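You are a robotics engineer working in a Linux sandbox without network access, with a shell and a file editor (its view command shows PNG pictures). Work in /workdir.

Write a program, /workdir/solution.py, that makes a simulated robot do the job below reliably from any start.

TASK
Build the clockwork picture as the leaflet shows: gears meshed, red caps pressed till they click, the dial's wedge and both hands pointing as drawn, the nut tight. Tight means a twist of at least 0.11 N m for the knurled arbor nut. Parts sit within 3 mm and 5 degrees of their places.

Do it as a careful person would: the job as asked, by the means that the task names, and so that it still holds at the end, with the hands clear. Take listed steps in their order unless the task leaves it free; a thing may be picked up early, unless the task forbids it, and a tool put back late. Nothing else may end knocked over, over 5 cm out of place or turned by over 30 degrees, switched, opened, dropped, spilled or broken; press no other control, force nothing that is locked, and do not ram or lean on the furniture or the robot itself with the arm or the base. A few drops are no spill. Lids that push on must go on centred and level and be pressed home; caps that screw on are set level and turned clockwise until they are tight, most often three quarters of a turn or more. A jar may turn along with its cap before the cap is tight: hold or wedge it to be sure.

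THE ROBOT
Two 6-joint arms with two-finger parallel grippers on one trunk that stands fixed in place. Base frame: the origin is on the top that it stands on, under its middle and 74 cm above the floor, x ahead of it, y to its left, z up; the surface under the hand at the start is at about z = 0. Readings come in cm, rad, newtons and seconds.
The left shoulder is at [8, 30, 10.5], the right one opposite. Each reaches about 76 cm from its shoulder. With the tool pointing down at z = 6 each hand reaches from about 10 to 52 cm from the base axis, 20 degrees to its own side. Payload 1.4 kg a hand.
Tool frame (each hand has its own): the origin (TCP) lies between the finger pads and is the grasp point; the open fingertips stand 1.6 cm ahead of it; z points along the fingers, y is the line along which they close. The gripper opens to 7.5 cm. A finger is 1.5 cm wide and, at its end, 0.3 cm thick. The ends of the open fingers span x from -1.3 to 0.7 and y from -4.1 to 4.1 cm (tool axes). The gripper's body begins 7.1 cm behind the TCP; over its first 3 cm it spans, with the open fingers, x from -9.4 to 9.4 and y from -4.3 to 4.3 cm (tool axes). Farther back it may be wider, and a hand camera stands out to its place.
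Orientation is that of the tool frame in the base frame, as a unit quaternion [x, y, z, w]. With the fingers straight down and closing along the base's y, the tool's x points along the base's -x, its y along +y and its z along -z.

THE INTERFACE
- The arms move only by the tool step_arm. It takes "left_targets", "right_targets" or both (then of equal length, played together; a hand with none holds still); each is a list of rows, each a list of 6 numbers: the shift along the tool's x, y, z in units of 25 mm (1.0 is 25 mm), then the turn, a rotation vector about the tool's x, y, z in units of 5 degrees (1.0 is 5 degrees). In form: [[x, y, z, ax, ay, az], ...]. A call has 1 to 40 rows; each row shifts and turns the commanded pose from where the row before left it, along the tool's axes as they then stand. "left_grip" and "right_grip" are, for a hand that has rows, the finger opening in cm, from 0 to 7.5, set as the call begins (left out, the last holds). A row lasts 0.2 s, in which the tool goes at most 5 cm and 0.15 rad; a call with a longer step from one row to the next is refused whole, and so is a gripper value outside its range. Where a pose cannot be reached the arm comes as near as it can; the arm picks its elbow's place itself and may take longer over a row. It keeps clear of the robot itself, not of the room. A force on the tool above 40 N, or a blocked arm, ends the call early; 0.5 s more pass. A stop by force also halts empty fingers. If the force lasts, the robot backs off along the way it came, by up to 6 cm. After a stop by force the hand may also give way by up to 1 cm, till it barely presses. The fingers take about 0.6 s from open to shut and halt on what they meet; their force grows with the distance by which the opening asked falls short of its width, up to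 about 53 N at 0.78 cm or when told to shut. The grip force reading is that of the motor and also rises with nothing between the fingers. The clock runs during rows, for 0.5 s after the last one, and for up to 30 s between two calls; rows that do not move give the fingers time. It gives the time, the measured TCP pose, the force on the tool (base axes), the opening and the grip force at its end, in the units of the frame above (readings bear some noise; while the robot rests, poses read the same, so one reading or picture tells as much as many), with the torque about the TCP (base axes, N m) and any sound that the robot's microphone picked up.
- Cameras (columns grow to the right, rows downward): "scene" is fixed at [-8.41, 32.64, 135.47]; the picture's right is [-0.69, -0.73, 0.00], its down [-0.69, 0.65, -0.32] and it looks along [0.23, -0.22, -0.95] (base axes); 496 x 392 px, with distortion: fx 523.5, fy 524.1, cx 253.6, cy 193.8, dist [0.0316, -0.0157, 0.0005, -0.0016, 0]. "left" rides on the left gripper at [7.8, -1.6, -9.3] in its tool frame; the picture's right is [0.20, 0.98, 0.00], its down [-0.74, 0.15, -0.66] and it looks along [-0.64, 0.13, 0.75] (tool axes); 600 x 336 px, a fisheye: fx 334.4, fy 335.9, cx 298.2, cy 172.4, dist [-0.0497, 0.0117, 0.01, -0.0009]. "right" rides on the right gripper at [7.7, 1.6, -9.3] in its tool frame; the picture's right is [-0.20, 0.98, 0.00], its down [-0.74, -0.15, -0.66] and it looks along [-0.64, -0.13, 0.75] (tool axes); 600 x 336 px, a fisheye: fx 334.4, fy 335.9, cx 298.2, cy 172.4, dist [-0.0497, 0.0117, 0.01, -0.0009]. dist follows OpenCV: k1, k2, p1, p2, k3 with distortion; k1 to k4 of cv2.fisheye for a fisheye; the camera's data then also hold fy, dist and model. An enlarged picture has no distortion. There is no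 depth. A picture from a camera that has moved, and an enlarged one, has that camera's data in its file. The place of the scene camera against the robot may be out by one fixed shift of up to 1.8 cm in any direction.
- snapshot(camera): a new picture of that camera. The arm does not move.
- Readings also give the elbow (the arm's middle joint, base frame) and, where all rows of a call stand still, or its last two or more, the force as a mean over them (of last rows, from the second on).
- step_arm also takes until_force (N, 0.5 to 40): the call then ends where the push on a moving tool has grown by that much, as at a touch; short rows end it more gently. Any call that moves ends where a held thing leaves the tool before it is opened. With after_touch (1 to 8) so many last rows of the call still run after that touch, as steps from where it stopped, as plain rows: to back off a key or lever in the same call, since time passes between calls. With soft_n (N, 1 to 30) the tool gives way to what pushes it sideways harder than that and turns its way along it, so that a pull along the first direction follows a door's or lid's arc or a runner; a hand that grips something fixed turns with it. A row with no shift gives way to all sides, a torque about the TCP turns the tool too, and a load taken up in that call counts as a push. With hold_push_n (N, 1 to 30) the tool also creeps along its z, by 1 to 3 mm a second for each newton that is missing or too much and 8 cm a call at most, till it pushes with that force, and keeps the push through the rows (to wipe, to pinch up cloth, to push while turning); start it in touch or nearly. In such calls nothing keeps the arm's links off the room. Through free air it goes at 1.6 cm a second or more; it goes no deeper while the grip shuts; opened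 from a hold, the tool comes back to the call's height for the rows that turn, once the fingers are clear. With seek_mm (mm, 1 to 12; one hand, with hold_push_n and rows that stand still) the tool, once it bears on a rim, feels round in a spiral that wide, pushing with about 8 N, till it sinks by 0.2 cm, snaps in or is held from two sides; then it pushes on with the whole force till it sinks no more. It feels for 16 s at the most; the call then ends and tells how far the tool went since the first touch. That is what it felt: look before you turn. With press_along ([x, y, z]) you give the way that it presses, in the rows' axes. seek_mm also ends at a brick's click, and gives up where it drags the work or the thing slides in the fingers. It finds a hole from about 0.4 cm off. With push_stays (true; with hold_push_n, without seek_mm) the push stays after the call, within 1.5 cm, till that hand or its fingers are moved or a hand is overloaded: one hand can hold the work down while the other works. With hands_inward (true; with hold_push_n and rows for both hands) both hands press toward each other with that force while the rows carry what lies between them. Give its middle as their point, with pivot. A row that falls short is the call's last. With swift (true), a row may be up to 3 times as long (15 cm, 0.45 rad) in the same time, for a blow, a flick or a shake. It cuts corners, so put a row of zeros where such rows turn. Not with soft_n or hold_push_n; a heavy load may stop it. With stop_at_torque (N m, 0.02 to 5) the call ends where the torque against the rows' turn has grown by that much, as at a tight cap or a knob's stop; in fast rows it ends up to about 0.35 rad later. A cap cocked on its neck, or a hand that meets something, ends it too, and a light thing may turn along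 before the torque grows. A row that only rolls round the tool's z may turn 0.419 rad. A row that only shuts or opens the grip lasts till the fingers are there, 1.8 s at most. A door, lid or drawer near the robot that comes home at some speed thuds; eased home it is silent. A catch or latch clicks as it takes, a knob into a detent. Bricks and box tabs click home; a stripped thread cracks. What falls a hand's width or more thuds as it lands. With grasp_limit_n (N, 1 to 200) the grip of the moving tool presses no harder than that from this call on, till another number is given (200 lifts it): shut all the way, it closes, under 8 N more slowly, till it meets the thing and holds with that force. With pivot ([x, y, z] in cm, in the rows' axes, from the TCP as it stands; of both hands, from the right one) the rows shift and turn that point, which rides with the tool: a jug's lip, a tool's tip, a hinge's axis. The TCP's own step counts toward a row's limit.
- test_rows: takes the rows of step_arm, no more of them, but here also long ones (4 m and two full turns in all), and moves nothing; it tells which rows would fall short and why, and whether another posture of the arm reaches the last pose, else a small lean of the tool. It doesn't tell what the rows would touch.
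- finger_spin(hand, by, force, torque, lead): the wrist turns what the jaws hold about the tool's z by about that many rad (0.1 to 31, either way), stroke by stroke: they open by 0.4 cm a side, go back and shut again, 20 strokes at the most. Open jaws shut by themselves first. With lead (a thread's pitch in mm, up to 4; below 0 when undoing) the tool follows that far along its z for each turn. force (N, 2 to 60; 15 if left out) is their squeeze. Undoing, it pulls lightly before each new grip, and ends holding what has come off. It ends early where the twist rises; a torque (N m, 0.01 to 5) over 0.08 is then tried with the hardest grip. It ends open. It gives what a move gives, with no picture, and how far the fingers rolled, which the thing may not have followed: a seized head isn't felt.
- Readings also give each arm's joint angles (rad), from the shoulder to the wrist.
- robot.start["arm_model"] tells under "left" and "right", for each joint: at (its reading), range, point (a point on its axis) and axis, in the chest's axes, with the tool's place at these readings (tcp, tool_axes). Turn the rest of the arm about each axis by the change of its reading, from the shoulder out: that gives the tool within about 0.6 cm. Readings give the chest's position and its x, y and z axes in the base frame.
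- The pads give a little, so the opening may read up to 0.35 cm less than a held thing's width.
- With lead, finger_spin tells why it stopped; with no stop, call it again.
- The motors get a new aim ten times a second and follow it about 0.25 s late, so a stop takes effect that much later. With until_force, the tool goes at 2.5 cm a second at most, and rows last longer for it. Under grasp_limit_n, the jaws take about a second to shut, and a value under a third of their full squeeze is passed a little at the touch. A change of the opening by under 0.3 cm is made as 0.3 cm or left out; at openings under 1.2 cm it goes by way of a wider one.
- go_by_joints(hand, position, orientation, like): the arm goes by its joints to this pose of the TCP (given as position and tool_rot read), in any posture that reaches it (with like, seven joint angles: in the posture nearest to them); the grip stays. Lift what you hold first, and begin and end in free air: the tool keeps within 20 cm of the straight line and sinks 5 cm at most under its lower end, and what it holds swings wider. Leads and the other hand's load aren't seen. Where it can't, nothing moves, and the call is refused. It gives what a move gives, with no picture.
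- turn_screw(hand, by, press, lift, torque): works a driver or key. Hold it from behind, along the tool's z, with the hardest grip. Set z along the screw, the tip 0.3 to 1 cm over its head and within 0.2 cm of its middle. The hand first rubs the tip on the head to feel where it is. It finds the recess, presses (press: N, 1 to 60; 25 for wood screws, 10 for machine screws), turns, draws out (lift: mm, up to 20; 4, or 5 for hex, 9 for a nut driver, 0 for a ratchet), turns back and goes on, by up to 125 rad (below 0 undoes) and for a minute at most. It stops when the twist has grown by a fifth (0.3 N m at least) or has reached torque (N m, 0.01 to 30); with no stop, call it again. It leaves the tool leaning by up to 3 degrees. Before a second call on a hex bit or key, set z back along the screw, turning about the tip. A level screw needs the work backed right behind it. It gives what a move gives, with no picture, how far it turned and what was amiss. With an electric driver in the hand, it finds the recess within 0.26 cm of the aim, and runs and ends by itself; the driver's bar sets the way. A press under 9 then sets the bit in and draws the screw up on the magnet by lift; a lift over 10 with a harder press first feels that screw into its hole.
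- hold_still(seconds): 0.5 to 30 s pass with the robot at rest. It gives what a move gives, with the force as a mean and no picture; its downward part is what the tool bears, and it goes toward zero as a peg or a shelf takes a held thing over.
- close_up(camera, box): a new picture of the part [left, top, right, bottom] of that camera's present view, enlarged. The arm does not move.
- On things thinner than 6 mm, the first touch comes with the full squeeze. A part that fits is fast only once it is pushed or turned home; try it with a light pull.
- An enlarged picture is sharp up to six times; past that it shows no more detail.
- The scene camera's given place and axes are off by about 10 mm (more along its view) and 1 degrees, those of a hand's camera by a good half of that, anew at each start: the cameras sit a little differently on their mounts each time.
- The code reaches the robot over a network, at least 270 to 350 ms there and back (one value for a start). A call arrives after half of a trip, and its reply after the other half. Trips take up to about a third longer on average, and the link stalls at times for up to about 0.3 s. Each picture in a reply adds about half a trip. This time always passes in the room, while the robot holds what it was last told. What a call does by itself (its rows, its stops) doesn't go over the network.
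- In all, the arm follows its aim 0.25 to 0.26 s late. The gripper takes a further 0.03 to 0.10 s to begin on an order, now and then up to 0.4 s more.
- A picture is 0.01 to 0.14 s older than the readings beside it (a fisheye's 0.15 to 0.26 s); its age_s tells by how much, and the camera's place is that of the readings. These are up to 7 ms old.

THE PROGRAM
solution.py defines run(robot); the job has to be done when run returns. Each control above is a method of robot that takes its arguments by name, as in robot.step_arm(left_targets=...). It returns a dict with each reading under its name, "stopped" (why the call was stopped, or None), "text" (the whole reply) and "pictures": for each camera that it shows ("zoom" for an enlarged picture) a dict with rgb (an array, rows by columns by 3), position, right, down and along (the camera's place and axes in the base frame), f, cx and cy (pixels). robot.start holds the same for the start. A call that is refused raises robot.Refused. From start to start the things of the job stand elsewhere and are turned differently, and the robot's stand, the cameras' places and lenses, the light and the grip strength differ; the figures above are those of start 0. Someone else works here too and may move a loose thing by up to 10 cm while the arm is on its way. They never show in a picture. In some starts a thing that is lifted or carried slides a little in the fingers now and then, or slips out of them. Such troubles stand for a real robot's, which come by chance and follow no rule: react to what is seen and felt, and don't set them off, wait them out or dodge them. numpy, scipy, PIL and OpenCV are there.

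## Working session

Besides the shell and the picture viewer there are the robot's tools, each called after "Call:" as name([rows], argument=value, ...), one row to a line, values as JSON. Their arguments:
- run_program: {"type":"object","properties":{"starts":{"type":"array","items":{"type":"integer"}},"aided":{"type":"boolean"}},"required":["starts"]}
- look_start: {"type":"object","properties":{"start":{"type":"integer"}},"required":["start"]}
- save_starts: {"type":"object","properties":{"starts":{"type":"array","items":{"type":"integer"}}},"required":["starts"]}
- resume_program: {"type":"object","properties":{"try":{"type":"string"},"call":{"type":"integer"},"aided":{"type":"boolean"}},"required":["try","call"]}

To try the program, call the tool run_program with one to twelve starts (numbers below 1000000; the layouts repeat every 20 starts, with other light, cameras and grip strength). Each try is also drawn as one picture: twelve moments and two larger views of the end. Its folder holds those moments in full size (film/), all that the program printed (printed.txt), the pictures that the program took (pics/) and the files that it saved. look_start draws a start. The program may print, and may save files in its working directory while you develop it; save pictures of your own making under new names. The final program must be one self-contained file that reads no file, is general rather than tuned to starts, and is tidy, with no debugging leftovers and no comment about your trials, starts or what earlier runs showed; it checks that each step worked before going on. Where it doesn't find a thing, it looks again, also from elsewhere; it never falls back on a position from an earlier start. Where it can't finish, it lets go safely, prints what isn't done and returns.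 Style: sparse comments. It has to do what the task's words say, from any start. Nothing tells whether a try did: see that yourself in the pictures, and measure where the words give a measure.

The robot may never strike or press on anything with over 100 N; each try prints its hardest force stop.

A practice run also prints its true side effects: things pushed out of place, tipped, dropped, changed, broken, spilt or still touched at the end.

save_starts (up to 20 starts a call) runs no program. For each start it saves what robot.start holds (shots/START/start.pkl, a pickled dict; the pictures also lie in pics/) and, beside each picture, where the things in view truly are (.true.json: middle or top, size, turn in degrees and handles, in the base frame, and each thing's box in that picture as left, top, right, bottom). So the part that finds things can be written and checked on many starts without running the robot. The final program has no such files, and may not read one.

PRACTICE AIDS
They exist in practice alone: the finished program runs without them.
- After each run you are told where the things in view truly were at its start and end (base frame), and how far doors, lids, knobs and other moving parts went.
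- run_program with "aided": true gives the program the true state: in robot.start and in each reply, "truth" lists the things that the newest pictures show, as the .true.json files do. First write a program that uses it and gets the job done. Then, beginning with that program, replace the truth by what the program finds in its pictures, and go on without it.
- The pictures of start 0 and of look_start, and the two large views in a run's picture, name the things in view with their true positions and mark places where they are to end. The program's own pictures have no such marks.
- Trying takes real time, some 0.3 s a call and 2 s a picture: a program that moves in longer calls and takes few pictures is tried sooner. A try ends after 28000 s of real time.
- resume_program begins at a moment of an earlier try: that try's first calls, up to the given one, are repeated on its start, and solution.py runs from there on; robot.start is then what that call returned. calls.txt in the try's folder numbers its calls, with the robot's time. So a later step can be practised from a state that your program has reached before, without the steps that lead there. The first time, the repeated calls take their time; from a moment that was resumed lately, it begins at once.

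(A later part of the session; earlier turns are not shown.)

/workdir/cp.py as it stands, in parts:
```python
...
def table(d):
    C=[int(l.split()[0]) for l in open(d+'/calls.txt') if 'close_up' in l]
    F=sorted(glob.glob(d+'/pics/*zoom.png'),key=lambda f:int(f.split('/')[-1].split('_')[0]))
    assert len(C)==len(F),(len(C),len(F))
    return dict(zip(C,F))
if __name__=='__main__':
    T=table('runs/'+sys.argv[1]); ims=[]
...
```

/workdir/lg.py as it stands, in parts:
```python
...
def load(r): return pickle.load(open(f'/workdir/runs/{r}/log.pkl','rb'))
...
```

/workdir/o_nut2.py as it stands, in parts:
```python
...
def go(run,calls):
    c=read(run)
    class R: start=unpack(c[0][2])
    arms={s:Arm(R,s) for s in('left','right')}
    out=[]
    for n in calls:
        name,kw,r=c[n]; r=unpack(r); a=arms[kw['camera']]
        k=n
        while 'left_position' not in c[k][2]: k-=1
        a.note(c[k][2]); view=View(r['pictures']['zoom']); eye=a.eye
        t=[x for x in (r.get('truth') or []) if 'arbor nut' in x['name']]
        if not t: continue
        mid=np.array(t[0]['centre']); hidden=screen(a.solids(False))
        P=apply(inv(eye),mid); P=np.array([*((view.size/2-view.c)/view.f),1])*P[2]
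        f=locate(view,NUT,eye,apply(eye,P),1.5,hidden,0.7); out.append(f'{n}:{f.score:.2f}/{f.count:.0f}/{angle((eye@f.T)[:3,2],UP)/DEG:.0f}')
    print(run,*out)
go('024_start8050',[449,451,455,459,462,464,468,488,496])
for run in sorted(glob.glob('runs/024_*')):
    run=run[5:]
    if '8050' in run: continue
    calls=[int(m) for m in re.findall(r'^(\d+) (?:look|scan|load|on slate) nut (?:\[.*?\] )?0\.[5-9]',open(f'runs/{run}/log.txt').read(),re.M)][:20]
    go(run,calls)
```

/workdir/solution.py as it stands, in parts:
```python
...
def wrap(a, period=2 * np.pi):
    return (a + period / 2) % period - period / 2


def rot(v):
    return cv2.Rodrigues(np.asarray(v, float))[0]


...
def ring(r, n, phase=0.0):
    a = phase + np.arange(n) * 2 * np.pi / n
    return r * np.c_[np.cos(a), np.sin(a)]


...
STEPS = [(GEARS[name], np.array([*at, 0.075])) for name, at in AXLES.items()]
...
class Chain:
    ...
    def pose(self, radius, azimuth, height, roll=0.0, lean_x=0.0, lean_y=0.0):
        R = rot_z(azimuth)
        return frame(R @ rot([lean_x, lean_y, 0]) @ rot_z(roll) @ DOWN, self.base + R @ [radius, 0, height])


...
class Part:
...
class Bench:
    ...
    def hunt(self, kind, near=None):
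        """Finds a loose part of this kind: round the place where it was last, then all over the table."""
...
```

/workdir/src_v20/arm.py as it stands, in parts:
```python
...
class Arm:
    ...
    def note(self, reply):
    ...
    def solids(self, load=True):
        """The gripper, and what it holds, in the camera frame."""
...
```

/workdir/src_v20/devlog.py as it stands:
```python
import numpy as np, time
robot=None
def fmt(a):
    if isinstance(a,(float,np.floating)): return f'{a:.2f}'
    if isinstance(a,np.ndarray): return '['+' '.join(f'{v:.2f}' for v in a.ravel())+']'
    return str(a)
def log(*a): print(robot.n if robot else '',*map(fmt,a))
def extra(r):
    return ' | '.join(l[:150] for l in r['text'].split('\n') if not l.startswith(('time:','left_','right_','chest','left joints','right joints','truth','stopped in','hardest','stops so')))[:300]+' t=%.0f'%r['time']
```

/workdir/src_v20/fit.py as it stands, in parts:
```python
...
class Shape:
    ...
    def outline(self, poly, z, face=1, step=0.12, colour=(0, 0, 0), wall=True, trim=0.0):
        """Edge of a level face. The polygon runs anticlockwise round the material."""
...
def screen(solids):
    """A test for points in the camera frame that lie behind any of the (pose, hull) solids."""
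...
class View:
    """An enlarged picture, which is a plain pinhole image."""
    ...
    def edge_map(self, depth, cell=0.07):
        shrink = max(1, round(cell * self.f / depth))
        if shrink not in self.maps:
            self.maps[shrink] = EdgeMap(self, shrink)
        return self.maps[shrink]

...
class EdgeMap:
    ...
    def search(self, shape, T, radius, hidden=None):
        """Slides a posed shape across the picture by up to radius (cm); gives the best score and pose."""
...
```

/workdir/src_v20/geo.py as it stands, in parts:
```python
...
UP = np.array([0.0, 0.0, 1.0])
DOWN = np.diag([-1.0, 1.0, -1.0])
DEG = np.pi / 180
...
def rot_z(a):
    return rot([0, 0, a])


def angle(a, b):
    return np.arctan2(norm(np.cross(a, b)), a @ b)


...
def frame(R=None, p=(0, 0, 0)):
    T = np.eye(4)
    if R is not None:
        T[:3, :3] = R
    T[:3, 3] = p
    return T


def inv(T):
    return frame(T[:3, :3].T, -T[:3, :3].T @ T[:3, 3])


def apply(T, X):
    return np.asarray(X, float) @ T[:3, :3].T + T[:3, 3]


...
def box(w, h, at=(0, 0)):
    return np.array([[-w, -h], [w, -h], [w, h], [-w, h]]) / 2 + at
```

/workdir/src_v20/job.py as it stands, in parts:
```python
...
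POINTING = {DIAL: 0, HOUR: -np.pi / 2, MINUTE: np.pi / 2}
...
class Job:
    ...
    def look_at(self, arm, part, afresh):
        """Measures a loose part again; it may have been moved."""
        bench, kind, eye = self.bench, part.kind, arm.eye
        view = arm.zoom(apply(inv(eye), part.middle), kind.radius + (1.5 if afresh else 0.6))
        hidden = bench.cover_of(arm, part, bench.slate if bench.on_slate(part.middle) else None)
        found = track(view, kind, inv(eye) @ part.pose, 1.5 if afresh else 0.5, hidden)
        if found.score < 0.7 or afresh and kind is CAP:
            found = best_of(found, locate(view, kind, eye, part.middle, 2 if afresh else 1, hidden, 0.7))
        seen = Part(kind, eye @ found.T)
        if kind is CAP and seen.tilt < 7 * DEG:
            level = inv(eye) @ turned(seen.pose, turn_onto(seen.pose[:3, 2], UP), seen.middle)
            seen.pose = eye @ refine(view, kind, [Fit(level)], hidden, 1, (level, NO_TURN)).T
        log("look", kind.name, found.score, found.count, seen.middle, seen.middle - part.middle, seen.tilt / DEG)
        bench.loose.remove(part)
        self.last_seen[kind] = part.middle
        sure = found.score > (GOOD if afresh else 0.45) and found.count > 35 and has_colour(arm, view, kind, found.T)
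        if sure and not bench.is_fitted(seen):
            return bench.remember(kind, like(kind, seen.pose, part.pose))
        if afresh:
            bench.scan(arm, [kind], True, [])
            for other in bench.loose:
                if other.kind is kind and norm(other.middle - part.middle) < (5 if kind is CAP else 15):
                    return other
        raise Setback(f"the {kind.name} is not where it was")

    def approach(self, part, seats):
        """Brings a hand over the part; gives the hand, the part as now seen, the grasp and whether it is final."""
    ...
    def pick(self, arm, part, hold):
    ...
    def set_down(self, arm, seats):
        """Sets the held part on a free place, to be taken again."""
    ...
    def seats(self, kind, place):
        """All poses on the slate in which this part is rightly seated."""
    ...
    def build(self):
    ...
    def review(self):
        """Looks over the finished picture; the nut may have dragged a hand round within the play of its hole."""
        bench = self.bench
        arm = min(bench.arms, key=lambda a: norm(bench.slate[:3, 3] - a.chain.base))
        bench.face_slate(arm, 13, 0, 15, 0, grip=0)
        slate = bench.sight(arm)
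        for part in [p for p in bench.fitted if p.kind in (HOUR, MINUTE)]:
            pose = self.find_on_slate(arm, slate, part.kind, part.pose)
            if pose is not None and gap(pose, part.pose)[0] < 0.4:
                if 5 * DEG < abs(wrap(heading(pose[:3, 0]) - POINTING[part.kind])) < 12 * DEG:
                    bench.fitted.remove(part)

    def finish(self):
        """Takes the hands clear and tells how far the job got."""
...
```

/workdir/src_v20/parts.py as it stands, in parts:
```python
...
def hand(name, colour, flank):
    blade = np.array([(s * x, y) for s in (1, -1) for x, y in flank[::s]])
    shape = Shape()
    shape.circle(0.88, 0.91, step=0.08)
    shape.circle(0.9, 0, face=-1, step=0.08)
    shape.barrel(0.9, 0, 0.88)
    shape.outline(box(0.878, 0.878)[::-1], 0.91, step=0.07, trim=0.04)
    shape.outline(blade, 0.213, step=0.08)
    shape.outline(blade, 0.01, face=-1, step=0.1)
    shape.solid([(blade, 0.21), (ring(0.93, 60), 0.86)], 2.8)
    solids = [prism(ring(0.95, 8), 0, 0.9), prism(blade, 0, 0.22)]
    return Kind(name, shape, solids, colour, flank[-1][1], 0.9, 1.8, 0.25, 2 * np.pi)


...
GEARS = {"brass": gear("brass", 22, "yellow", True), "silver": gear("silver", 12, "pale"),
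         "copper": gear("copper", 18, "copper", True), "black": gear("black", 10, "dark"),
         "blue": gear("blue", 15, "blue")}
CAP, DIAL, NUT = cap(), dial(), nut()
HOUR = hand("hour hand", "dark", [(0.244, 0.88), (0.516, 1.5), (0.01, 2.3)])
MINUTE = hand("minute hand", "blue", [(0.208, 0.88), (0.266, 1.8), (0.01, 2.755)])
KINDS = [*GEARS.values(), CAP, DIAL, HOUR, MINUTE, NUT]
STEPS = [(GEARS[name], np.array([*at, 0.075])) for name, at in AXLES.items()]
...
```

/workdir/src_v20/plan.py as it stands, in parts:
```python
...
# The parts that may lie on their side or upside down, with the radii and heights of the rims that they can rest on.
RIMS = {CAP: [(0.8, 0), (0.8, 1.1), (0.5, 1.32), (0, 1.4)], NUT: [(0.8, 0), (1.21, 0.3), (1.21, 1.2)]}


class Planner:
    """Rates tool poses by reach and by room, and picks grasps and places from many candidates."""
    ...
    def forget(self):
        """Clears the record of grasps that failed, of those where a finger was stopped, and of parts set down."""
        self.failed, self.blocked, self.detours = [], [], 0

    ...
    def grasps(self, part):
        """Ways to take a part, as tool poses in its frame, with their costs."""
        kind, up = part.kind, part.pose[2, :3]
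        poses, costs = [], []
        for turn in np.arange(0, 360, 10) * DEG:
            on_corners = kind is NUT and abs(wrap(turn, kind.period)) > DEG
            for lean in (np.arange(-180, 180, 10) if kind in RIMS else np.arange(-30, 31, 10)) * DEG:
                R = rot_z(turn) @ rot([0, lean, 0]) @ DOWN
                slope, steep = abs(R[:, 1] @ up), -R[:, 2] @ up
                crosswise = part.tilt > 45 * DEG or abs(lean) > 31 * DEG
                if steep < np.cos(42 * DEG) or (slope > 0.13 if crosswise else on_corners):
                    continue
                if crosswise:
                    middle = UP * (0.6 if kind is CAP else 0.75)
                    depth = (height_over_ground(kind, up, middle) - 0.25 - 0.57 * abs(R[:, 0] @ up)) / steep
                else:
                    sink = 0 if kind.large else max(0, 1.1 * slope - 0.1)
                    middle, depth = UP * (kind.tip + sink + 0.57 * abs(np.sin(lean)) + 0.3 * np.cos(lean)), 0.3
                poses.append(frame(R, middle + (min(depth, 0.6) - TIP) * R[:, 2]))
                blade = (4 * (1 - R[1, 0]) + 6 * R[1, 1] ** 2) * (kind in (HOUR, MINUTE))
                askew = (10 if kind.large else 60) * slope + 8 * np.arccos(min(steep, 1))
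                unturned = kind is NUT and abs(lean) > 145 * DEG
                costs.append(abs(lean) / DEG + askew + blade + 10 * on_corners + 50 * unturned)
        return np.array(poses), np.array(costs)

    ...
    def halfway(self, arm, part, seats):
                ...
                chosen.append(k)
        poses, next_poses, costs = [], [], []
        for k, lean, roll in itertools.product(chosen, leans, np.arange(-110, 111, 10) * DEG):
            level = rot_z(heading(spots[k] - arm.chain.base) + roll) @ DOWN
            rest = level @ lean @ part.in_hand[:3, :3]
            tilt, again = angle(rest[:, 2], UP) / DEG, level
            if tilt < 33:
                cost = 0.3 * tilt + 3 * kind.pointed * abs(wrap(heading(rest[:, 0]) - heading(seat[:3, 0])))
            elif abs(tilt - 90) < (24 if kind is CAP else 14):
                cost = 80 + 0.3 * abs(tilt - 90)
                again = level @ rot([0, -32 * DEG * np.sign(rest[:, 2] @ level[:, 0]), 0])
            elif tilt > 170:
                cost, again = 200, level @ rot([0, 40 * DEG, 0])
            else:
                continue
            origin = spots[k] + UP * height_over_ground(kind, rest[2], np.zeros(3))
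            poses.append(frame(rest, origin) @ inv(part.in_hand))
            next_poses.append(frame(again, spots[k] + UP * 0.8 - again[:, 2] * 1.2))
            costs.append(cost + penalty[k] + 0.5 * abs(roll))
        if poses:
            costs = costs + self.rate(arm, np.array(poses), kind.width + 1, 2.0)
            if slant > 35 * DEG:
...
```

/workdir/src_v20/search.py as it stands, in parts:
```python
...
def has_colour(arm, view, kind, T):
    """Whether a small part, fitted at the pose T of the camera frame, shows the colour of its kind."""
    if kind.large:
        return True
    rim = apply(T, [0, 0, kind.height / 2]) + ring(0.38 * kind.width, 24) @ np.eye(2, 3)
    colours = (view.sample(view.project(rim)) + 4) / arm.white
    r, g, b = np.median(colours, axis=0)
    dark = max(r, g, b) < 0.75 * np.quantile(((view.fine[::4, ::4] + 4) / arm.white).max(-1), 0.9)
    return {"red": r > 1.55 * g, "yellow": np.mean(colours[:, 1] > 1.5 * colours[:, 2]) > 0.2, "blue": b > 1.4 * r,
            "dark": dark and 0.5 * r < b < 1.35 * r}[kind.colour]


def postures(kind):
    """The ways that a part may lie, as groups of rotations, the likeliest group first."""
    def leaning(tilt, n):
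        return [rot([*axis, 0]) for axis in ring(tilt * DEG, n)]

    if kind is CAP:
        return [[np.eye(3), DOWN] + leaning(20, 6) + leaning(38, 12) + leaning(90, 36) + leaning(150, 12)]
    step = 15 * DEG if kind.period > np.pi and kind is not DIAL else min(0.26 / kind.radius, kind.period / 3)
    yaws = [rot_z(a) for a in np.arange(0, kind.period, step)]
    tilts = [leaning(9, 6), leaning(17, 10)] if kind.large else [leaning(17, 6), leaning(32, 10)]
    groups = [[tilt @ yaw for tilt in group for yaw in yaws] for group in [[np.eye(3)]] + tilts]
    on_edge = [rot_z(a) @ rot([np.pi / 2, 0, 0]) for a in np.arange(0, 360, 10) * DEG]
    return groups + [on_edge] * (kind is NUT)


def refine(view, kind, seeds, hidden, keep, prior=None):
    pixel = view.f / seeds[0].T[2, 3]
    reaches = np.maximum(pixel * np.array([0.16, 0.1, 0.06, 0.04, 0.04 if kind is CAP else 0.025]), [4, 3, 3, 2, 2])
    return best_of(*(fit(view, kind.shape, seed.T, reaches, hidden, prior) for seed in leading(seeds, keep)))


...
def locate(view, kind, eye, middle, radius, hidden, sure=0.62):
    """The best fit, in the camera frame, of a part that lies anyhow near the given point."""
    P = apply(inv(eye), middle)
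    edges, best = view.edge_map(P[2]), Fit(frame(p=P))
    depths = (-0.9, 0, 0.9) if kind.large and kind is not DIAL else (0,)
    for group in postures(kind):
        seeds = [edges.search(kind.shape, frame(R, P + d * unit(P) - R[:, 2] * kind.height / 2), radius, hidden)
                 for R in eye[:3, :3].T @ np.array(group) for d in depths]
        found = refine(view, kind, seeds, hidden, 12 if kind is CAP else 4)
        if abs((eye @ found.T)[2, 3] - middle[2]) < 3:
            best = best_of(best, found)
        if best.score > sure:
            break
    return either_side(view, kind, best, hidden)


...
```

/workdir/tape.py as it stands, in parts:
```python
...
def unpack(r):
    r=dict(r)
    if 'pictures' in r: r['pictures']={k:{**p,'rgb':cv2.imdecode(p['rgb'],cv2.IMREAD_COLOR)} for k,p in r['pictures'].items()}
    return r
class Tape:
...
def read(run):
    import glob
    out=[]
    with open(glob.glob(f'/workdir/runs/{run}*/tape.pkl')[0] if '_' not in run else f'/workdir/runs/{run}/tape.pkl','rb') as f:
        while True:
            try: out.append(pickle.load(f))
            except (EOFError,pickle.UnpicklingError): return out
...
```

```bash
cd /workdir && cat src/arm.py; cat stub_pop.py; cat o_rep.py; nproc
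```

```text
from parts import *

REAL_JOINTS = [0, 1, 3, 4, 5, 6]
STILL = [0.0] * 6
WIDE = [75, 0, 525, 168]
# Points on the left gripper, and how far the robot keeps each from the axis of that arm's base.
BULGES = np.array([[9.5, -2.2, -5.7], [9.6, -1.6, -10.7], [-1.7, 3.4, -4.2], [-2.1, -1.7, -4.2]])
KEEP_OFF = np.array([5.9, 7.3, 9.8, 11.4])
ELBOW, LEAST_BEND = 2, 0.66


class Setback(Exception):
    """A step did not work out."""


class Hopeless(Setback):
    """It is of no use to try again."""


class Astray(Setback):
    """An arm does not see the slate where it was."""

    def __init__(self, arm):
        super().__init__("the slate is not where it was")
        self.arm = arm


class Chain:
    """Kinematics of one arm; all methods also take stacks of poses."""

    def __init__(self, start, side):
        model, chest = start["arm_model"][side], np.array(start["chest position"])
        self.at, self.range, axes, points = (np.array(model[key], float)[REAL_JOINTS]
                                             for key in ("at", "range", "axis", "point"))
        self.axes, self.points = unit(axes), points + chest
        self.range[ELBOW, 0] = LEAST_BEND
        self.base = self.points[0] * [1, 1, 0]
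        self.home = frame(Rotation.from_matrix(np.array(model["tool_axes"]).T).as_matrix(), model["tcp"] + chest)
        self.twists = np.zeros((6, 4, 4))
        self.twists[:, :3, :3] = np.cross(np.eye(3), self.axes[:, None])
        self.twists[:, :3, 3] = np.cross(self.points, self.axes)

    def forward(self, q):
        T, screws = np.eye(4), []
        for i, twist in enumerate(self.twists):
            a = (q[..., i] - self.at[i])[..., None, None]
            T = T @ (np.eye(4) + np.sin(a) * twist + (1 - np.cos(a)) * (twist @ twist))
            screws.append((T[..., :3, :3] @ self.axes[i], T[..., :3, :3] @ self.points[i] + T[..., :3, 3]))
        T = T @ self.home
        return T, np.stack([np.concatenate([np.cross(w, T[..., :3, 3] - p), 20 * w], -1) for w, p in screws], -1)

    def solve(self, T):
        """Joint angles for the poses T and how far (rad) they stay inside their ranges."""
        azimuth = np.arctan2(T[..., 1, 3] - self.base[1], T[..., 0, 3] - self.base[0])
        yaw = np.arctan2(-T[..., 0, 1] - T[..., 1, 0], T[..., 1, 1] - T[..., 0, 0])
        q = self.at + azimuth[..., None] * np.eye(6)[0] * self.axes[0, 2]
        q[..., 5] += wrap(yaw - azimuth) * np.sign(self.axes[5, 2])
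        for _ in range(14):
            now, J = self.forward(q)
            spin = 10 * np.cross(now[..., :3, :3], T[..., :3, :3], axis=-2).sum(-1)
            error = np.concatenate([T[..., :3, 3] - now[..., :3, 3], spin], -1)[..., None]
            Jt = np.swapaxes(J, -1, -2)
            step = np.linalg.solve(Jt @ J + 0.2 * np.eye(6), Jt @ error)[..., 0]
            q = q + step / np.maximum(1, np.abs(step).max(-1, keepdims=True) / 0.5)
            if np.abs(error).max() < 1e-3:
                break
        slack = np.minimum(q - self.range[:, 0], self.range[:, 1] - q).min(-1)
        return q, np.where(np.abs(error).max((-1, -2)) < 0.02, slack, -1.0)

    def polar(self, T):
        """A pose as radius, azimuth, height, roll and two leans about the arm's own base."""
        p = T[:3, 3] - self.base
        M = rot_z(-heading(p)) @ T[:3, :3] @ DOWN
        lean = turn_onto(UP, M[:, 2])
        return np.r_[norm(p[:2]), heading(p), p[2], heading(lean.T @ M[:, 0]), rotvec(lean)[:2]]

    def pose(self, radius, azimuth, height, roll=0.0, lean_x=0.0, lean_y=0.0):
        R = rot_z(azimuth)
        return frame(R @ rot([lean_x, lean_y, 0]) @ rot_z(roll) @ DOWN, self.base + R @ [radius, 0, height])


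class Arm:
    def __init__(self, robot, side):
        self.robot, self.side, self.way = robot, side, 1 if side == "left" else -1
        self.chain = Chain(robot.start, side)
        self.parked = self.chain.pose(21, 0.3 * self.way, 13)
        self.offsets, self.heard = np.zeros(6), ""
        self.note(robot.start)
        self.lens = lens = robot.start["pictures"][side]
        axes = Rotation.from_matrix(np.c_[lens["right"], lens["down"], lens["along"]]).as_matrix()
        self.mount = inv(self.reading) @ frame(axes, lens["position"])
        self.load, self.measured, self.white = None, False, np.ones(3)

    def note(self, reply):
        value = {key[len(self.side) + 1:]: v for key, v in reply.items() if key.startswith(self.side + "_")}
        self.reading = frame(Rotation.from_quat(value["tool_rot"]).as_matrix(), value["position"])
        self.joints = np.array(value["joint angles"])[REAL_JOINTS]
        self.opening = value["opening"]
        self.force = np.array(value.get("mean force", value["contact_force"]))
        self.reply, self.heard = reply, self.heard + str(reply.get("heard") or "")
        self.tool = self.corrected(self.offsets)
        return reply

    def corrected(self, offsets):
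        """The tool's pose if each joint truly stands off its reading by these offsets."""
        read, true = self.chain.forward(np.array([self.joints, self.joints + offsets]))[0]
        return true @ inv(read) @ self.reading

    @property
    def eye(self):
        return self.tool @ self.mount

    def clearance(self, T):
        """How far the gripper is from being halted at the column or the foot of its own arm."""
        x, y, z = np.moveaxis(T[..., :3, :3] @ (BULGES * [1, self.way, 1]).T
                              + (T[..., :3, 3] - self.chain.base)[..., None], -2, 0)
        column = norm([x, y, np.maximum(0, z - 9.05)], axis=0)
        foot = norm([x - 1.8, np.maximum(0, np.abs(y) - 8.9), np.maximum(0, z - 6.1)], axis=0) + 5.55
        return (np.minimum(column, foot) - KEEP_OFF).min(-1)

    def slack(self, T):
        """How far the poses T are inside what the arm can do, in rad of a joint; below 0 they are not."""
        q, slack = self.chain.solve(T)
        q = q - self.offsets
        inside = np.minimum(q - self.chain.range[:, 0], self.chain.range[:, 1] - q).min(-1)
        return np.where(slack > -1, np.minimum(inside, 0.04 * (self.clearance(T) - 0.5)), -1.0)

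    def raised(self, T, height, radii=(0, np.inf)):
        """The pose T at another height, leaning or shifted outward as far as the arm needs."""
        radius, azimuth, _, roll, lean_x, lean_y = self.chain.polar(T)
        radius = np.clip(radius, *radii)
        changes = sorted(itertools.product(range(16), np.arange(0, max(0.1, 21 - radius), 1.0)), key=sum)
        poses = np.array([self.chain.pose(radius + out, azimuth, height, roll, lean_x * (1 - k / 16),
                                          lean_y - 3 * k * DEG) for k, out in changes])
        return poses[np.minimum(self.slack(poses), 0.04).argmax()]

    def travel(self, *stops, height, **options):
        """Goes up to the height, across neither too near nor too far out, and down through the stops."""
        up = [self.raised(self.tool, height)] if self.tool[2, 3] < height - 0.3 else []
        over = self.raised(stops[0], max(height, stops[0][2, 3]))
        ends = up[0] if up else self.tool, over
        far = 39 if gap(*ends)[1] > 25 * DEG else np.inf
        across = [self.raised(T, T[2, 3], (19, far)) for T in ends if not 18 < self.chain.polar(T)[0] < far + 1]
        return self.move(*up, *across, over, *stops, **options)

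    def rows(self, stops, stride):
        """Rows through the given tool poses, on arcs round the base."""
        path = [self.tool]
        for T in stops:
            a, b = self.chain.polar(path[-1]), self.chain.polar(T)
            d = b - a
            length = norm([d[0], d[1] * max(a[0], b[0]), d[2]])
            n = int(max(length / stride, (abs(d[1] + d[3]) + norm(d[4:])) / 0.11)) + 1
            path += [self.chain.pose(*(a + d * k / n)) for k in range(1, n + 1)]
        path = np.array(path)
        q, slack = self.chain.solve(path)
        known = np.flatnonzero(slack > -1)
        fixes = self.chain.forward(q - self.offsets)[0] @ np.linalg.inv(self.chain.forward(q)[0])
        fixes = fixes[known[np.abs(known - np.arange(len(path))[:, None]).argmin(axis=1)]]
        path = fixes @ path
        steps = np.linalg.inv(path[:-1]) @ path[1:]
        return np.c_[steps[:, :3, 3] / 2.5, rotvec(steps[:, :3, :3]) / (5 * DEG)].tolist()

    def step(self, rows, grip=None, **options):
        if grip is not None:
            options[self.side + "_grip"] = float(grip)
        self.note(self.robot.step_arm(**{self.side + "_targets": rows}, **options))
        log("   step", self.side, len(rows), self.tool[:3, 3], "F", self.force, self.opening, (self.reply["stopped"] or "").split(";")[0].replace("the force on the tool changed by as much as was asked", "touch"), extra(self.reply))
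        return self.reply

    def bend(self):
        """Brings the arm back by its joints once the elbow is too straight to follow rows."""
        _, azimuth, _, roll = self.chain.polar(self.tool)[:4]
        T = self.chain.pose(38, azimuth, 16, np.clip(roll, -1.7, 1.7), 0, -10 * DEG)
        self.note(self.robot.go_by_joints(hand=self.side, position=T[:3, 3].tolist(),
                                          orientation=Rotation.from_matrix(T[:3, :3]).as_quat().tolist(),
                                          like=np.insert(self.chain.solve(T)[0], ELBOW, 0).tolist()))

    def move(self, *stops, grip=None, stride=3.0, **options):
        if self.joints[ELBOW] < LEAST_BEND / 3:
            self.bend()
            raise Setback("the arm was stretched too far")
        rows = self.rows(stops, stride) + [STILL]
        for k in range(0, len(rows), 40):
            reply = self.step(rows[k:k + 40], grip, **options)
            if "would meet" in reply["text"]:
                out = (self.tool[:3, 3] - self.chain.base) * [1, 1, 0]
                self.step(self.rows([shifted(self.tool, 4 * (UP + np.sign(24 - norm(out)) * unit(out)))], 1.0))
                raise Setback("the hand is too near the robot itself")
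            if reply["stopped"]:
                return False
        return True

    def grip(self, opening, **options):
        self.step([STILL] * 4, opening, **options)

    def solids(self, load=True):
        """The gripper, and what it holds, in the camera frame."""
        tool = inv(self.mount)
        out = [(tool, PALM)] + [(tool @ frame(p=(0, side * self.opening / 2, 0)), piece)
                                for side, pieces in FINGERS.items() for piece in pieces]
        if load and self.load:
            out += [(tool @ self.load.in_hand, piece) for piece in self.load.kind.solids]
        return out

    def pixels(self, P):
        """Where points in the camera frame lie in the fisheye picture."""
        off = norm(P[..., :2], axis=-1, keepdims=True)
        a = np.arctan2(off, P[..., 2:])
        a = a * np.polyval([*self.lens["dist"][::-1], 1], a * a)
        return P[..., :2] / (off + 1e-9) * a * [self.lens["f"], self.lens["fy"]] + [self.lens["cx"], self.lens["cy"]]

    def sees(self, P, margin=12):
        uv = self.pixels(P)
        return ((uv > margin) & (uv < np.array(self.lens["rgb"].shape[1::-1]) - margin)).all(-1)

    def picture(self, frame_box):
        return View(self.robot.close_up(camera=self.side, box=[float(v) for v in frame_box])["pictures"]["zoom"])

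    def zoom(self, P, radius):
        """A picture of a ball about the point P of the camera frame."""
        size = np.array(self.lens["rgb"].shape[1::-1])
        half = np.clip(self.lens["f"] * np.arctan(radius / norm(P)), 52, size[1] / 2 - 1)
        middle = np.clip(self.pixels(P), half, size - half)
        return self.picture([*(middle - half), *(middle + half)])

    def find_fingers(self):
        """Corrects the camera's place on the gripper from a picture of the open fingers."""
        view, shape, given = self.picture([150, 100, 450, 230]), finger_shape(self.opening), inv(self.mount)
        edges = EdgeMap(view, 3)
        seeds = [edges.search(shape, shifted(given, [0, 0, dz]), 1.5) for dz in np.arange(-1.5, 1.6, 0.2)]
        prior = given, np.diag([1, 1, 1, 3e4, 3e4, 3e4])
        best = best_of(*(fit(view, shape, seed.T, (8, 5, 4, 3), prior=prior) for seed in leading(seeds, 4)))
        log("fingers", best.score, (inv(best.T) - self.mount)[:3, 3])
        if best.score > 0.65:
            self.mount = inv(best.T)
        return best.score > 0.65
import sys,os; sys.path[:0]=['/workdir','/workdir/src']
from tape import Tape
import devlog, job
def run(robot):
    sys.stdout=open('log.txt','w',buffering=1)
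    import shutil; shutil.copytree('/workdir/src','src',dirs_exist_ok=True,ignore=shutil.ignore_patterns('__pycache__'))
    devlog.robot=robot=Tape(robot)
    job.STEPS=[job.STEPS[0],job.STEPS[5]]
    state={'stage':0}
    let_go,push=job.Job.let_go,job.Job.push
    def ps(self,arm,slate,force,**o):
        if state['stage']==0 and arm.load.kind is job.CAP and force==15:
            state['stage']=1; arm.heard+='snap'; return
        push(self,arm,slate,force,**o)
    def lg(self,arm):
        part=let_go(self,arm)
        if state['stage']==1: state['stage']=2; arm.heard+='pop'
        return part
    job.Job.let_go,job.Job.push=lg,ps
    job.run(robot)
import sys,io; src=sys.argv[1]; sys.path[:0]=['/workdir',src]
from tape import *
import devlog, job
run,hi=sys.argv[2],int(sys.argv[3])
mode=int(run.split('start')[-1])//1000; K=job.KINDS
only={1:K[:5],2:[job.CAP],3:K[6:],4:[job.NUT]}.get(mode,K); job.STEPS=[s for s in job.STEPS if s[0] in only]
robot=Replay(run,hi); devlog.robot=robot
try: job.run(robot)
except Done as e: print(e)
2
```

```bash
cd /workdir && python - <<'E'
import re
def sub(f,a,b):
    s=open(f).read(); assert s.count(a)==1,(f,a,s.count(a)); open(f,'w').write(s.replace(a,b))
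sub('src/parts.py','''0.91, step=0.07, trim=0.04)
''','''0.91, step=0.07, trim=0.04)
    shape.outline(box(0.878, 0.878)[::-1], 0, face=-1, step=0.07, wall=False, trim=0.04)
''')
sub('src/parts.py','''KINDS = [*GEARS.values(), CAP, DIAL, HOUR, MINUTE, NUT]''','''HANDS = HOUR, MINUTE
KINDS = [*GEARS.values(), CAP, DIAL, *HANDS, NUT]''')
E
cat > o_side.py <<'E'
import sys,time; sys.path[:0]=['/workdir','/workdir/src']
from tape import *
from job import *
import re,glob,json,cp
def both(view,kind,eye,P,hidden):
    edges=view.edge_map(P[2]); out=[]
    for side in (np.eye(3),DOWN):
        Rs=eye[:3,:3].T@np.array([side@rot_z(a*DEG) for a in range(0,360,15)])
        seeds=[edges.search(kind.shape,frame(R,P-R[:,2]*0.45),1.0,hidden) for R in Rs]
        f=refine(view,kind,seeds,hidden,4); out.append(f'{f.score:.2f}/{f.count:.0f}/{angle((eye@f.T)[:3,2],UP)/DEG:.0f}')
    return ' vs '.join(out)
def pics(run,calls,kind,z):
    T=cp.table('runs/'+run)
    for n in calls:
        j=json.load(open(T[n][:-3]+'json')); j['rgb']=cv2.imread(T[n])[...,::-1].copy(); view=View(j)
        eye=frame(Rotation.from_matrix(np.c_[j['right'],j['down'],j['along']]).as_matrix(),j['position'])
        ray=np.array([*((view.size/2-view.c)/view.f),1]); d=(z-eye[2,3])/(eye[:3,:3]@ray)[2]
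        print(run,n,' | '.join(both(view,kind,eye,ray*(d+k),None) for k in(-1,0,1)))
def go(run):
    c=read(run); L=open(f'runs/{run}/log.txt').read()
    class R: start=unpack(c[0][2])
    arms={s:Arm(R,s) for s in('left','right')}
    for m in re.finditer(r'^(\d+) (look|scan|load|on slate) (hour|minute) hand (?:\[.*?\] )?(0\.[5-9]\d*)',L,re.M):
        n=int(m[1]); kind=HOUR if m[3]=='hour' else MINUTE
        name,kw,r=c[n]
        if name!='close_up': continue
        r=unpack(r); a=arms[kw['camera']]; k=n
        while 'left_position' not in c[k][2]: k-=1
        a.note(c[k][2]); view=View(r['pictures']['zoom']); eye=a.eye
        t=[x for x in (r.get('truth') or []) if m[3] in x['name']]
        if not t: continue
        P=apply(inv(eye),np.array(t[0]['centre'])); ray=np.array([*((view.size/2-view.c)/view.f),1])
        print(run,n,m[2],m[3],m[4][:4],both(view,kind,eye,ray*P[2],screen(a.solids(False))))
if __name__=='__main__':
    pics('036_start9039',[398,400,408,410,412,416,419,456,465,535,543,552,554,556,560],MINUTE,0.6)
    for run in sorted(glob.glob('runs/024_*'))[:3]: go(run[5:])
E
time python o_side.py
```

```text
036_start9039 398 0.83/177/1 vs 0.58/142/177 | 0.83/177/1 vs 0.57/142/177 | 0.82/177/1 vs 0.58/142/177
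036_start9039 400 0.70/151/1 vs 0.50/112/180 | 0.71/152/1 vs 0.50/113/180 | 0.72/153/2 vs 0.50/113/180
036_start9039 408 0.55/129/0 vs 0.79/203/178 | 0.55/130/0 vs 0.79/203/178 | 0.55/129/0 vs 0.79/203/178
036_start9039 410 0.54/115/2 vs 0.77/182/179 | 0.54/116/2 vs 0.78/182/179 | 0.55/121/2 vs 0.76/183/179
036_start9039 412 0.49/109/1 vs 0.74/172/179 | 0.49/110/1 vs 0.74/172/179 | 0.49/110/1 vs 0.74/172/179
036_start9039 416 0.42/91/2 vs 0.60/146/179 | 0.33/75/4 vs 0.60/146/179 | 0.33/74/4 vs 0.29/70/179
036_start9039 419 0.27/57/2 vs 0.30/73/179 | 0.23/54/3 vs 0.28/64/177 | 0.24/56/3 vs 0.26/64/177
036_start9039 456 0.48/106/1 vs 0.63/156/178 | 0.48/105/1 vs 0.63/156/178 | 0.48/105/1 vs 0.63/156/178
036_start9039 465 0.56/127/4 vs 0.80/209/178 | 0.56/127/4 vs 0.80/210/178 | 0.56/127/4 vs 0.80/209/178
036_start9039 535 0.54/123/3 vs 0.80/209/178 | 0.54/123/3 vs 0.80/209/178 | 0.54/123/3 vs 0.80/209/178
036_start9039 543 0.50/116/3 vs 0.77/198/178 | 0.51/116/3 vs 0.77/197/178 | 0.51/116/3 vs 0.77/198/178
036_start9039 552 0.69/161/2 vs 0.80/207/178 | 0.53/87/2 vs 0.80/207/178 | 0.80/133/2 vs 0.80/207/178
036_start9039 554 0.54/110/3 vs 0.77/179/178 | 0.56/124/2 vs 0.77/179/178 | 0.30/67/5 vs 0.77/179/178
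036_start9039 556 0.52/114/2 vs 0.77/186/178 | 0.45/92/5 vs 0.77/186/178 | 0.30/66/4 vs 0.34/74/168
036_start9039 560 0.25/57/6 vs 0.31/71/165 | 0.27/61/8 vs 0.24/57/178 | 0.22/48/7 vs 0.22/49/178
024_start8040 49 scan hour 0.78 0.77/120/3 vs 0.65/120/177
024_start8040 54 scan minute 0.72 0.26/50/10 vs 0.33/86/156
024_start8040 365 look hour 0.74 0.74/164/5 vs 0.51/123/173
024_start8040 367 look hour 0.68 0.60/119/4 vs 0.53/127/175
024_start8040 369 look hour 0.58 0.58/131/5 vs 0.53/120/176
024_start8040 373 load hour 0.62 0.58/100/5 vs 0.33/55/172
024_start8040 376 load hour 0.74 0.57/76/3 vs 0.33/52/176
024_start8040 379 load hour 0.73 0.56/74/3 vs 0.38/68/176
024_start8040 382 load hour 0.71 0.21/37/14 vs 0.39/70/175
024_start8040 385 load hour 0.67 0.32/41/5 vs 0.25/41/178
024_start8040 389 on slate hour 0.64 0.29/62/3 vs 0.38/90/175
024_start8040 391 look minute 0.83 0.31/58/9 vs 0.28/70/173
024_start8040 393 look minute 0.80 0.24/53/8 vs 0.22/56/168
024_start8040 397 load minute 0.82 0.25/34/3 vs 0.19/42/174
024_start8040 400 load minute 0.87 0.73/108/3 vs 0.49/98/176
024_start8040 406 look minute 0.77 0.77/172/4 vs 0.65/150/178
024_start8040 408 look minute 0.75 0.71/158/3 vs 0.57/134/178
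024_start8040 412 load minute 0.79 0.20/43/3 vs 0.23/51/174
024_start8040 415 load minute 0.68 0.62/113/2 vs 0.43/81/179
024_start8040 418 load minute 0.73 0.66/120/2 vs 0.48/88/179
024_start8040 421 load minute 0.73 0.62/111/3 vs 0.34/70/173
024_start8040 425 on slate minute 0.70 0.68/152/3 vs 0.58/134/176
024_start8040 537 on slate hour 0.75 0.45/97/5 vs 0.36/89/178
024_start8040 538 on slate minute 0.86 0.39/86/5 vs 0.36/89/178
024_start8041 43 scan minute 0.79 0.79/184/5 vs 0.66/138/176
024_start8041 49 scan hour 0.80 0.80/177/4 vs 0.64/143/176
024_start8041 391 look hour 0.74 0.74/149/4 vs 0.55/130/174
024_start8041 393 look hour 0.66 0.66/115/4 vs 0.49/103/174
024_start8041 397 load hour 0.74 0.31/36/6 vs 0.39/33/174
024_start8041 400 load hour 0.80 0.35/37/3 vs 0.40/33/172
024_start8041 403 load hour 0.80 0.33/31/14 vs 0.41/39/168
024_start8041 406 load hour 0.52 0.36/31/9 vs 0.37/34/175
024_start8041 410 on slate hour 0.74 0.54/99/2 vs 0.46/100/177
024_start8041 412 look minute 0.79 0.79/177/3 vs 0.60/139/175
024_start8041 414 look minute 0.71 0.57/95/4 vs 0.59/112/174
024_start8041 418 load minute 0.71 0.55/97/3 vs 0.50/60/174
024_start8041 421 load minute 0.72 0.42/46/2 vs 0.45/54/177
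024_start8041 424 load minute 0.72 0.35/39/10 vs 0.37/44/178
024_start8041 427 load minute 0.66 0.25/32/7 vs 0.22/37/178
024_start8041 431 on slate minute 0.68 0.48/76/5 vs 0.47/98/177
024_start8041 551 on slate hour 0.76 0.26/57/2 vs 0.17/44/177
024_start8041 552 on slate minute 0.84 0.22/51/2 vs 0.24/63/177
024_start8044 45 scan hour 0.76 0.76/166/4 vs 0.53/128/176
024_start8044 46 scan minute 0.76 0.76/156/4 vs 0.57/142/176
024_start8044 436 look hour 0.72 0.72/155/2 vs 0.54/136/176
024_start8044 438 look hour 0.68 0.68/141/2 vs 0.47/114/176
024_start8044 442 load hour 0.68 0.60/101/4 vs 0.35/61/176
024_start8044 445 load hour 0.67 0.59/103/5 vs 0.34/65/176
024_start8044 448 load hour 0.70 0.62/113/4 vs 0.36/66/176
024_start8044 451 load hour 0.58 0.44/81/4 vs 0.28/46/175
024_start8044 455 on slate hour 0.63 0.55/116/3 vs 0.41/97/176
024_start8044 457 look minute 0.76 0.76/152/3 vs 0.64/158/176
024_start8044 459 look minute 0.74 0.74/149/3 vs 0.59/130/176
024_start8044 463 load minute 0.74 0.56/71/4 vs 0.45/62/177
024_start8044 466 load minute 0.72 0.63/79/4 vs 0.42/63/179
024_start8044 469 load minute 0.73 0.65/81/3 vs 0.45/68/178
024_start8044 472 load minute 0.72 0.64/81/4 vs 0.40/55/176
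024_start8044 475 load minute 0.74 0.58/73/4 vs 0.32/38/177
024_start8044 479 on slate minute 0.73 0.69/141/4 vs 0.49/121/178
024_start8044 592 on slate hour 0.75 0.39/68/4 vs 0.39/75/178
024_start8044 593 on slate minute 0.85 0.40/68/4 vs 0.38/72/178
real	0m14.039s
user	0m13.690s
sys	0m0.404s
```

```bash
cd /workdir && python - <<'E'
def sub(f,a,b):
    s=open(f).read(); assert s.count(a)==1,(f,a,s.count(a)); open(f,'w').write(s.replace(a,b))
sub('src/search.py','''    on_edge = [rot_z(a) @ rot([np.pi / 2, 0, 0]) for a in np.arange(0, 360, 10) * DEG]
    return groups''','''    on_edge = [rot_z(a) @ rot([np.pi / 2, 0, 0]) for a in np.arange(0, 360, 10) * DEG]
    if kind in HANDS:
        rolled = [R @ rot_z(a * DEG) for R in on_edge for a in (-110, -75, -38, 0, 38, 75, 110)]
        return [group + [R @ DOWN for R in group] for group in groups[:2]] + [rolled, groups[2]]
    return groups''')
sub('src/search.py','''hidden, 12 if kind is CAP else 4)''','''hidden, 12 if kind is CAP else 8 if kind in HANDS else 4)''')
sub('src/search.py','''    rim = apply(T, [0, 0, kind.height / 2]) + ring(0.38 * kind.width, 24) @ np.eye(2, 3)
''','''    plane = T[:3, :2].T if kind in HANDS else np.eye(2, 3)
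    rim = apply(T, [0, 0, kind.height / 2]) + ring(0.38 * kind.width, 24) @ plane
''')
sub('src/job.py','''afresh and kind is CAP:''','''afresh and kind in (CAP, *HANDS):''')
sub('src/job.py','''p.kind in (HOUR, MINUTE)]''','''p.kind in HANDS]''')
sub('src/plan.py','''NUT: [(0.8, 0), (1.21, 0.3), (1.21, 1.2)]}
''','''NUT: [(0.8, 0), (1.21, 0.3), (1.21, 1.2)],
        **dict.fromkeys(HANDS, [(0.9, 0), (0.9, 0.9)])}
''')
sub('src/plan.py','''        poses, costs = [], []
        for turn in np.arange(0, 360, 10) * DEG:
            on_corners = kind is NUT and abs(wrap(turn, kind.period)) > DEG
            for lean in (np.arange(-180, 180, 10) if kind in RIMS else np.arange(-30, 31, 10)) * DEG:
''','''        poses, costs = [], []
        anyhow = part.tilt > 45 * DEG if kind in HANDS else kind in RIMS
        blade_up = kind in HANDS and part.tilt > 135 * DEG
        for turn in np.arange(0, 360, 10) * DEG:
            on_corners = kind is NUT and abs(wrap(turn, kind.period)) > DEG
            for lean in (np.arange(-180, 180, 10) if anyhow else np.arange(-30, 31, 10)) * DEG:
''')
sub('src/plan.py','''                if crosswise:
                    middle = UP * (0.6 if kind is CAP else 0.75)
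''','''                if blade_up and (abs(R[1, 1]) > 0.2 or R[1, 2] > 0.1):
                    continue
                if crosswise:
                    middle = UP * (0.6 if kind is CAP else -0.1 if blade_up else 0.75)
''')
sub('src/plan.py','''* (kind in (HOUR, MINUTE))''','''* (kind in HANDS)''')
sub('src/plan.py','''unturned = kind is NUT and abs''','''unturned = kind is not CAP and abs''')
sub('src/plan.py','''            elif abs(tilt - 90) < (24 if kind is CAP else 14):
''','''            elif abs(tilt - 90) < (24 if kind is CAP else 14) and not (kind in HANDS and rest[2, 1] < -0.5):
''')
sub('src/plan.py','''                cost, again = 200, level @ rot([0, 40 * DEG, 0])
''','''                way = -np.sign(rest[:, 1] @ level[:, 0]) if kind in HANDS else 1
                cost, again = 200, level @ rot([0, 40 * DEG * way, 0])
''')
E
cat > stub_hand.py <<'E'
import sys,os; sys.path[:0]=['/workdir','/workdir/src']
from tape import Tape
import devlog, job, search, plan, numpy as np
def run(robot):
    sys.stdout=open('log.txt','w',buffering=1)
    import shutil; shutil.copytree('/workdir/src','src',dirs_exist_ok=True,ignore=shutil.ignore_patterns('__pycache__'))
    devlog.robot=robot=Tape(robot)
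    job.TIME_LIMIT=robot.start['time']+500
    done=job.STEPS[:12]
    job.STEPS=job.STEPS[12:13]
    j=job.Job(robot)
    j.bench.fitted=[job.Part(k,job.frame(job.rot_z(job.POINTING.get(k,0)),p)) for k,p in done]
    j.bench.arms[0].measured=False
    j.build(); j.finish()
E
cat > stub_hflip.py <<'E'
import sys,os; sys.path[:0]=['/workdir','/workdir/src']
from tape import Tape
import devlog, job, search, plan, numpy as np
def run(robot):
    sys.stdout=open('log.txt','w',buffering=1)
    import shutil; shutil.copytree('/workdir/src','src',dirs_exist_ok=True,ignore=shutil.ignore_patterns('__pycache__'))
    devlog.robot=robot=Tape(robot)
    job.TIME_LIMIT=900
    job.STEPS=job.STEPS[11:13]
    job.KINDS[:5]=[]
    attempt=job.Job.attempt; state={}
    def att(self,kind,seats):
        if kind not in state:
            state[kind]=1
            part=[p for p in self.bench.loose if p.kind is kind][0]
            arm,part,hold,direct=self.approach(part,seats)
            self.pick(arm,part,hold); self.set_down(arm,seats)
            part=[p for p in self.bench.loose if p.kind is kind][0]
            state[kind]=2
        part=[p for p in self.bench.loose if p.kind is kind]
        if state[kind]==2 and part and part[0].tilt<2.4:
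            grasps,halfway=plan.Planner.grasps,plan.Planner.halfway
            F=job.frame(job.DOWN,0.9*job.UP)
            def g(s,p):
                P,c=grasps(s,job.Part(p.kind,p.pose@F)); return F@P,c
            def h(s,arm,p,seats):
                q=job.Part(p.kind,p.pose@F); q.in_hand=p.in_hand@F; return halfway(s,arm,q,seats)
            seatings=plan.Planner.seatings
            plan.Planner.grasps,plan.Planner.halfway=g,h
            plan.Planner.seatings=lambda s,arm,k,seats,hold:np.full((len(hold),len(seats)),2000.)
            try:
                arm,part,hold,direct=self.approach(part[0],seats)
                self.pick(arm,part,hold); self.set_down(arm,seats)
            finally:
                plan.Planner.grasps,plan.Planner.halfway,plan.Planner.seatings=grasps,halfway,seatings
            return
        if state[kind]==2 and part:
            state[kind]=3; devlog.log('NOW FLIPPED'); self.planner.forget()
        if part and part[0].tilt<0.5 and state[kind]==3:
            self.bench.hunt(kind,None)
            self.approach(part[0],seats)
            if [p for p in self.bench.loose if p.kind is kind][0].tilt<0.5:
                devlog.log('UPRIGHT AGAIN'); self.bench.fitted.append(job.Part(kind,seats[0])); return
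        return attempt(self,kind,seats)
    job.Job.attempt=att
    job.Job.review=lambda s:None
    job.run(robot)
E
grep -n "^40[3-9] \|^41[0-9] " runs/036_start9039/calls.txt | head -20; cat lg.py; cp stub_hand.py solution.py
```

```text
403:403 673.8 s step_arm
404:404 674.1 s close_up
405:405 677.1 s step_arm
406:406 680.7 s step_arm
407:407 681.0 s close_up
408:408 681.6 s close_up
409:409 686.2 s step_arm
410:410 686.5 s close_up
411:411 689.1 s step_arm
412:412 689.4 s close_up
413:413 692.5 s step_arm
414:414 694.2 s step_arm
415:415 695.9 s step_arm
416:416 696.2 s close_up
417:417 701.6 s step_arm
418:418 701.9 s close_up
419:419 702.6 s close_up
import pickle,sys,cv2
from mont import mont
def load(r): return pickle.load(open(f'/workdir/runs/{r}/log.pkl','rb'))
def bgr(p): return p['rgb'][...,::-1].copy()
```

Call:
resume_program(try="036_start9039", call=406, aided=true)

```text
start 9039: the program crashed; ended at 681 s after 0 calls; force stops 0; side effects: none; picture: runs/037_start9039/film.png
truly, at the start (base frame, cm): painted slate with axles middle [26.1, 4.7, 2.6], turned 3.0 degrees; brass gear wheel middle [37.8, 46.7, 1.4], turned 57.0 degrees; silver gear wheel middle [25.0, 40.4, 1.4], turned 93.0 degrees; copper gear wheel middle [36.6, 29.2, 1.4], turned -65.0 degrees; black gear wheel middle [28.4, 34.4, 1.4], turned 21.0 degrees; blue gear wheel middle [12.9, 46.4, 0.8], turned -133.0 degrees; clock dial middle [37.7, -9.9, 1.1], turned -148.0 degrees; black hour hand middle [19.0, -29.4, 0.7], turned 138.0 degrees; blue minute hand middle [38.7, -29.3, 1.1], turned 175.0 degrees; red axle cap middle [27.6, -19.2, 1.3], turned 144.0 degrees; red axle cap middle [41.8, -24.2, 0.7], turned -124.0 degrees; red axle cap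 middle [34.1, -30.3, 1.3], turned 82.0 degrees; red axle cap middle [28.6, -28.9, 1.3], turned 10.0 degrees; red axle cap middle [20.4, -19.8, 1.3], turned -78.0 degrees; knurled arbor nut middle [25.1, -9.0, 1.2], turned -164.0 degrees; gear wheel board middle [29.5, 39.5, 0.3], turned -90.0 degrees
truly, at the end (base frame, cm): painted slate with axles middle [26.1, 4.7, 2.6], turned 3.0 degrees; brass gear wheel middle [17.1, 3.0, 2.5], turned -79.0 degrees; silver gear wheel middle [21.6, 0.3, 2.5], turned 9.0 degrees; copper gear wheel middle [24.8, 3.4, 2.5], turned -124.0 degrees; black gear wheel middle [28.8, 5.0, 2.5], turned -56.0 degrees; blue gear wheel middle [31.7, 2.7, 2.5], turned 68.0 degrees; clock dial middle [35.1, 9.4, 2.1], turned 3.0 degrees; black hour hand middle [35.7, 9.5, 3.0], turned -86.0 degrees; blue minute hand middle [27.8, -19.6, 1.1], turned 169.0 degrees; red axle cap middle [21.5, 0.3, 4.0], turned -160.0 degrees; red axle cap middle [28.7, 5.0, 4.0], turned -5.0 degrees; red axle cap middle [31.6, 2.6, 4.0], turned 15.0 degrees; red axle cap middle [24.8, 3.4, 4.0], turned 67.0 degrees; red axle cap middle [17.2, 3.0, 4.0], turned -94.0 degrees; knurled arbor nut middle [25.0, -8.5, 1.2], turned -165.0 degrees; gear wheel board middle [29.5, 39.5, 0.3], turned -90.0 degrees
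Traceback (most recent call last):
  File "solution.py", line 11, in run
    j=job.Job(robot)
  File "/workdir/src/job.py", line 12, in __init__
    self.bench = Bench(robot)
                 ~~~~~^^^^^^^
  File "/workdir/src/bench.py", line 28, in __init__
    self.left, self.right = self.arms = Arm(robot, "left"), Arm(robot, "right")
                                        ~~~^^^^^^^^^^^^^^^
  File "/workdir/src/arm.py", line 89, in __init__
    self.lens = lens = robot.start["pictures"][side]
                       ~~~~~~~~~~~~~~~~~~~~~~~^^^^^^
KeyError: 'left'
```

```bash
cd /workdir && python - <<'E'
s=open('stub_hand.py').read()
s=s.replace("    devlog.robot=robot=Tape(robot)\n","""    P={s:robot.snapshot(camera=s)['pictures'][s] for s in ('left','right')}
    robot.start['pictures']=P
    devlog.robot=robot=Tape(robot)
""")
open('stub_hand.py','w').write(s)
E
cp stub_hand.py solution.py
```

```text
(no output)
```

Call:
resume_program(try="036_start9039", call=406, aided=true)

```text
start 9039: the program ran to its end; ended at 976 s after 149 calls; force stops 0; side effects: none; picture: runs/038_start9039/film.png
truly, at the start (base frame, cm): painted slate with axles middle [26.1, 4.7, 2.6], turned 3.0 degrees; brass gear wheel middle [37.8, 46.7, 1.4], turned 57.0 degrees; silver gear wheel middle [25.0, 40.4, 1.4], turned 93.0 degrees; copper gear wheel middle [36.6, 29.2, 1.4], turned -65.0 degrees; black gear wheel middle [28.4, 34.4, 1.4], turned 21.0 degrees; blue gear wheel middle [12.9, 46.4, 0.8], turned -133.0 degrees; clock dial middle [37.7, -9.9, 1.1], turned -148.0 degrees; black hour hand middle [19.0, -29.4, 0.7], turned 138.0 degrees; blue minute hand middle [38.7, -29.3, 1.1], turned 175.0 degrees; red axle cap middle [27.6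, -19.2, 1.3], turned 144.0 degrees; red axle cap middle [41.8, -24.2, 0.7], turned -124.0 degrees; red axle cap middle [34.1, -30.3, 1.3], turned 82.0 degrees; red axle cap middle [28.6, -28.9, 1.3], turned 10.0 degrees; red axle cap middle [20.4, -19.8, 1.3], turned -78.0 degrees; knurled arbor nut middle [25.1, -9.0, 1.2], turned -164.0 degrees; gear wheel board middle [29.5, 39.5, 0.3], turned -90.0 degrees
truly, at the end (base frame, cm): painted slate with axles middle [26.1, 4.7, 2.6], turned 3.0 degrees; brass gear wheel middle [17.1, 3.0, 2.5], turned -79.0 degrees; silver gear wheel middle [21.6, 0.3, 2.5], turned 9.0 degrees; copper gear wheel middle [24.8, 3.4, 2.5], turned -124.0 degrees; black gear wheel middle [28.8, 5.0, 2.5], turned -56.0 degrees; blue gear wheel middle [31.7, 2.7, 2.5], turned 68.0 degrees; clock dial middle [35.1, 9.4, 2.1], turned 3.0 degrees; black hour hand middle [35.7, 9.5, 3.0], turned -86.0 degrees; blue minute hand middle [34.1, 9.4, 3.9], turned 93.0 degrees; red axle cap middle [21.5, 0.3, 4.0], turned -160.0 degrees; red axle cap middle [28.7, 5.0, 4.0], turned -5.0 degrees; red axle cap middle [31.6, 2.6, 4.0], turned 15.0 degrees; red axle cap middle [24.8, 3.4, 4.0], turned 67.0 degrees; red axle cap middle [17.2, 3.0, 4.0], turned -94.0 degrees; knurled arbor nut middle [24.9, -9.1, 1.2], turned -164.0 degrees; gear wheel board middle [29.5, 39.2, 0.3], turned -90.0 degrees
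```

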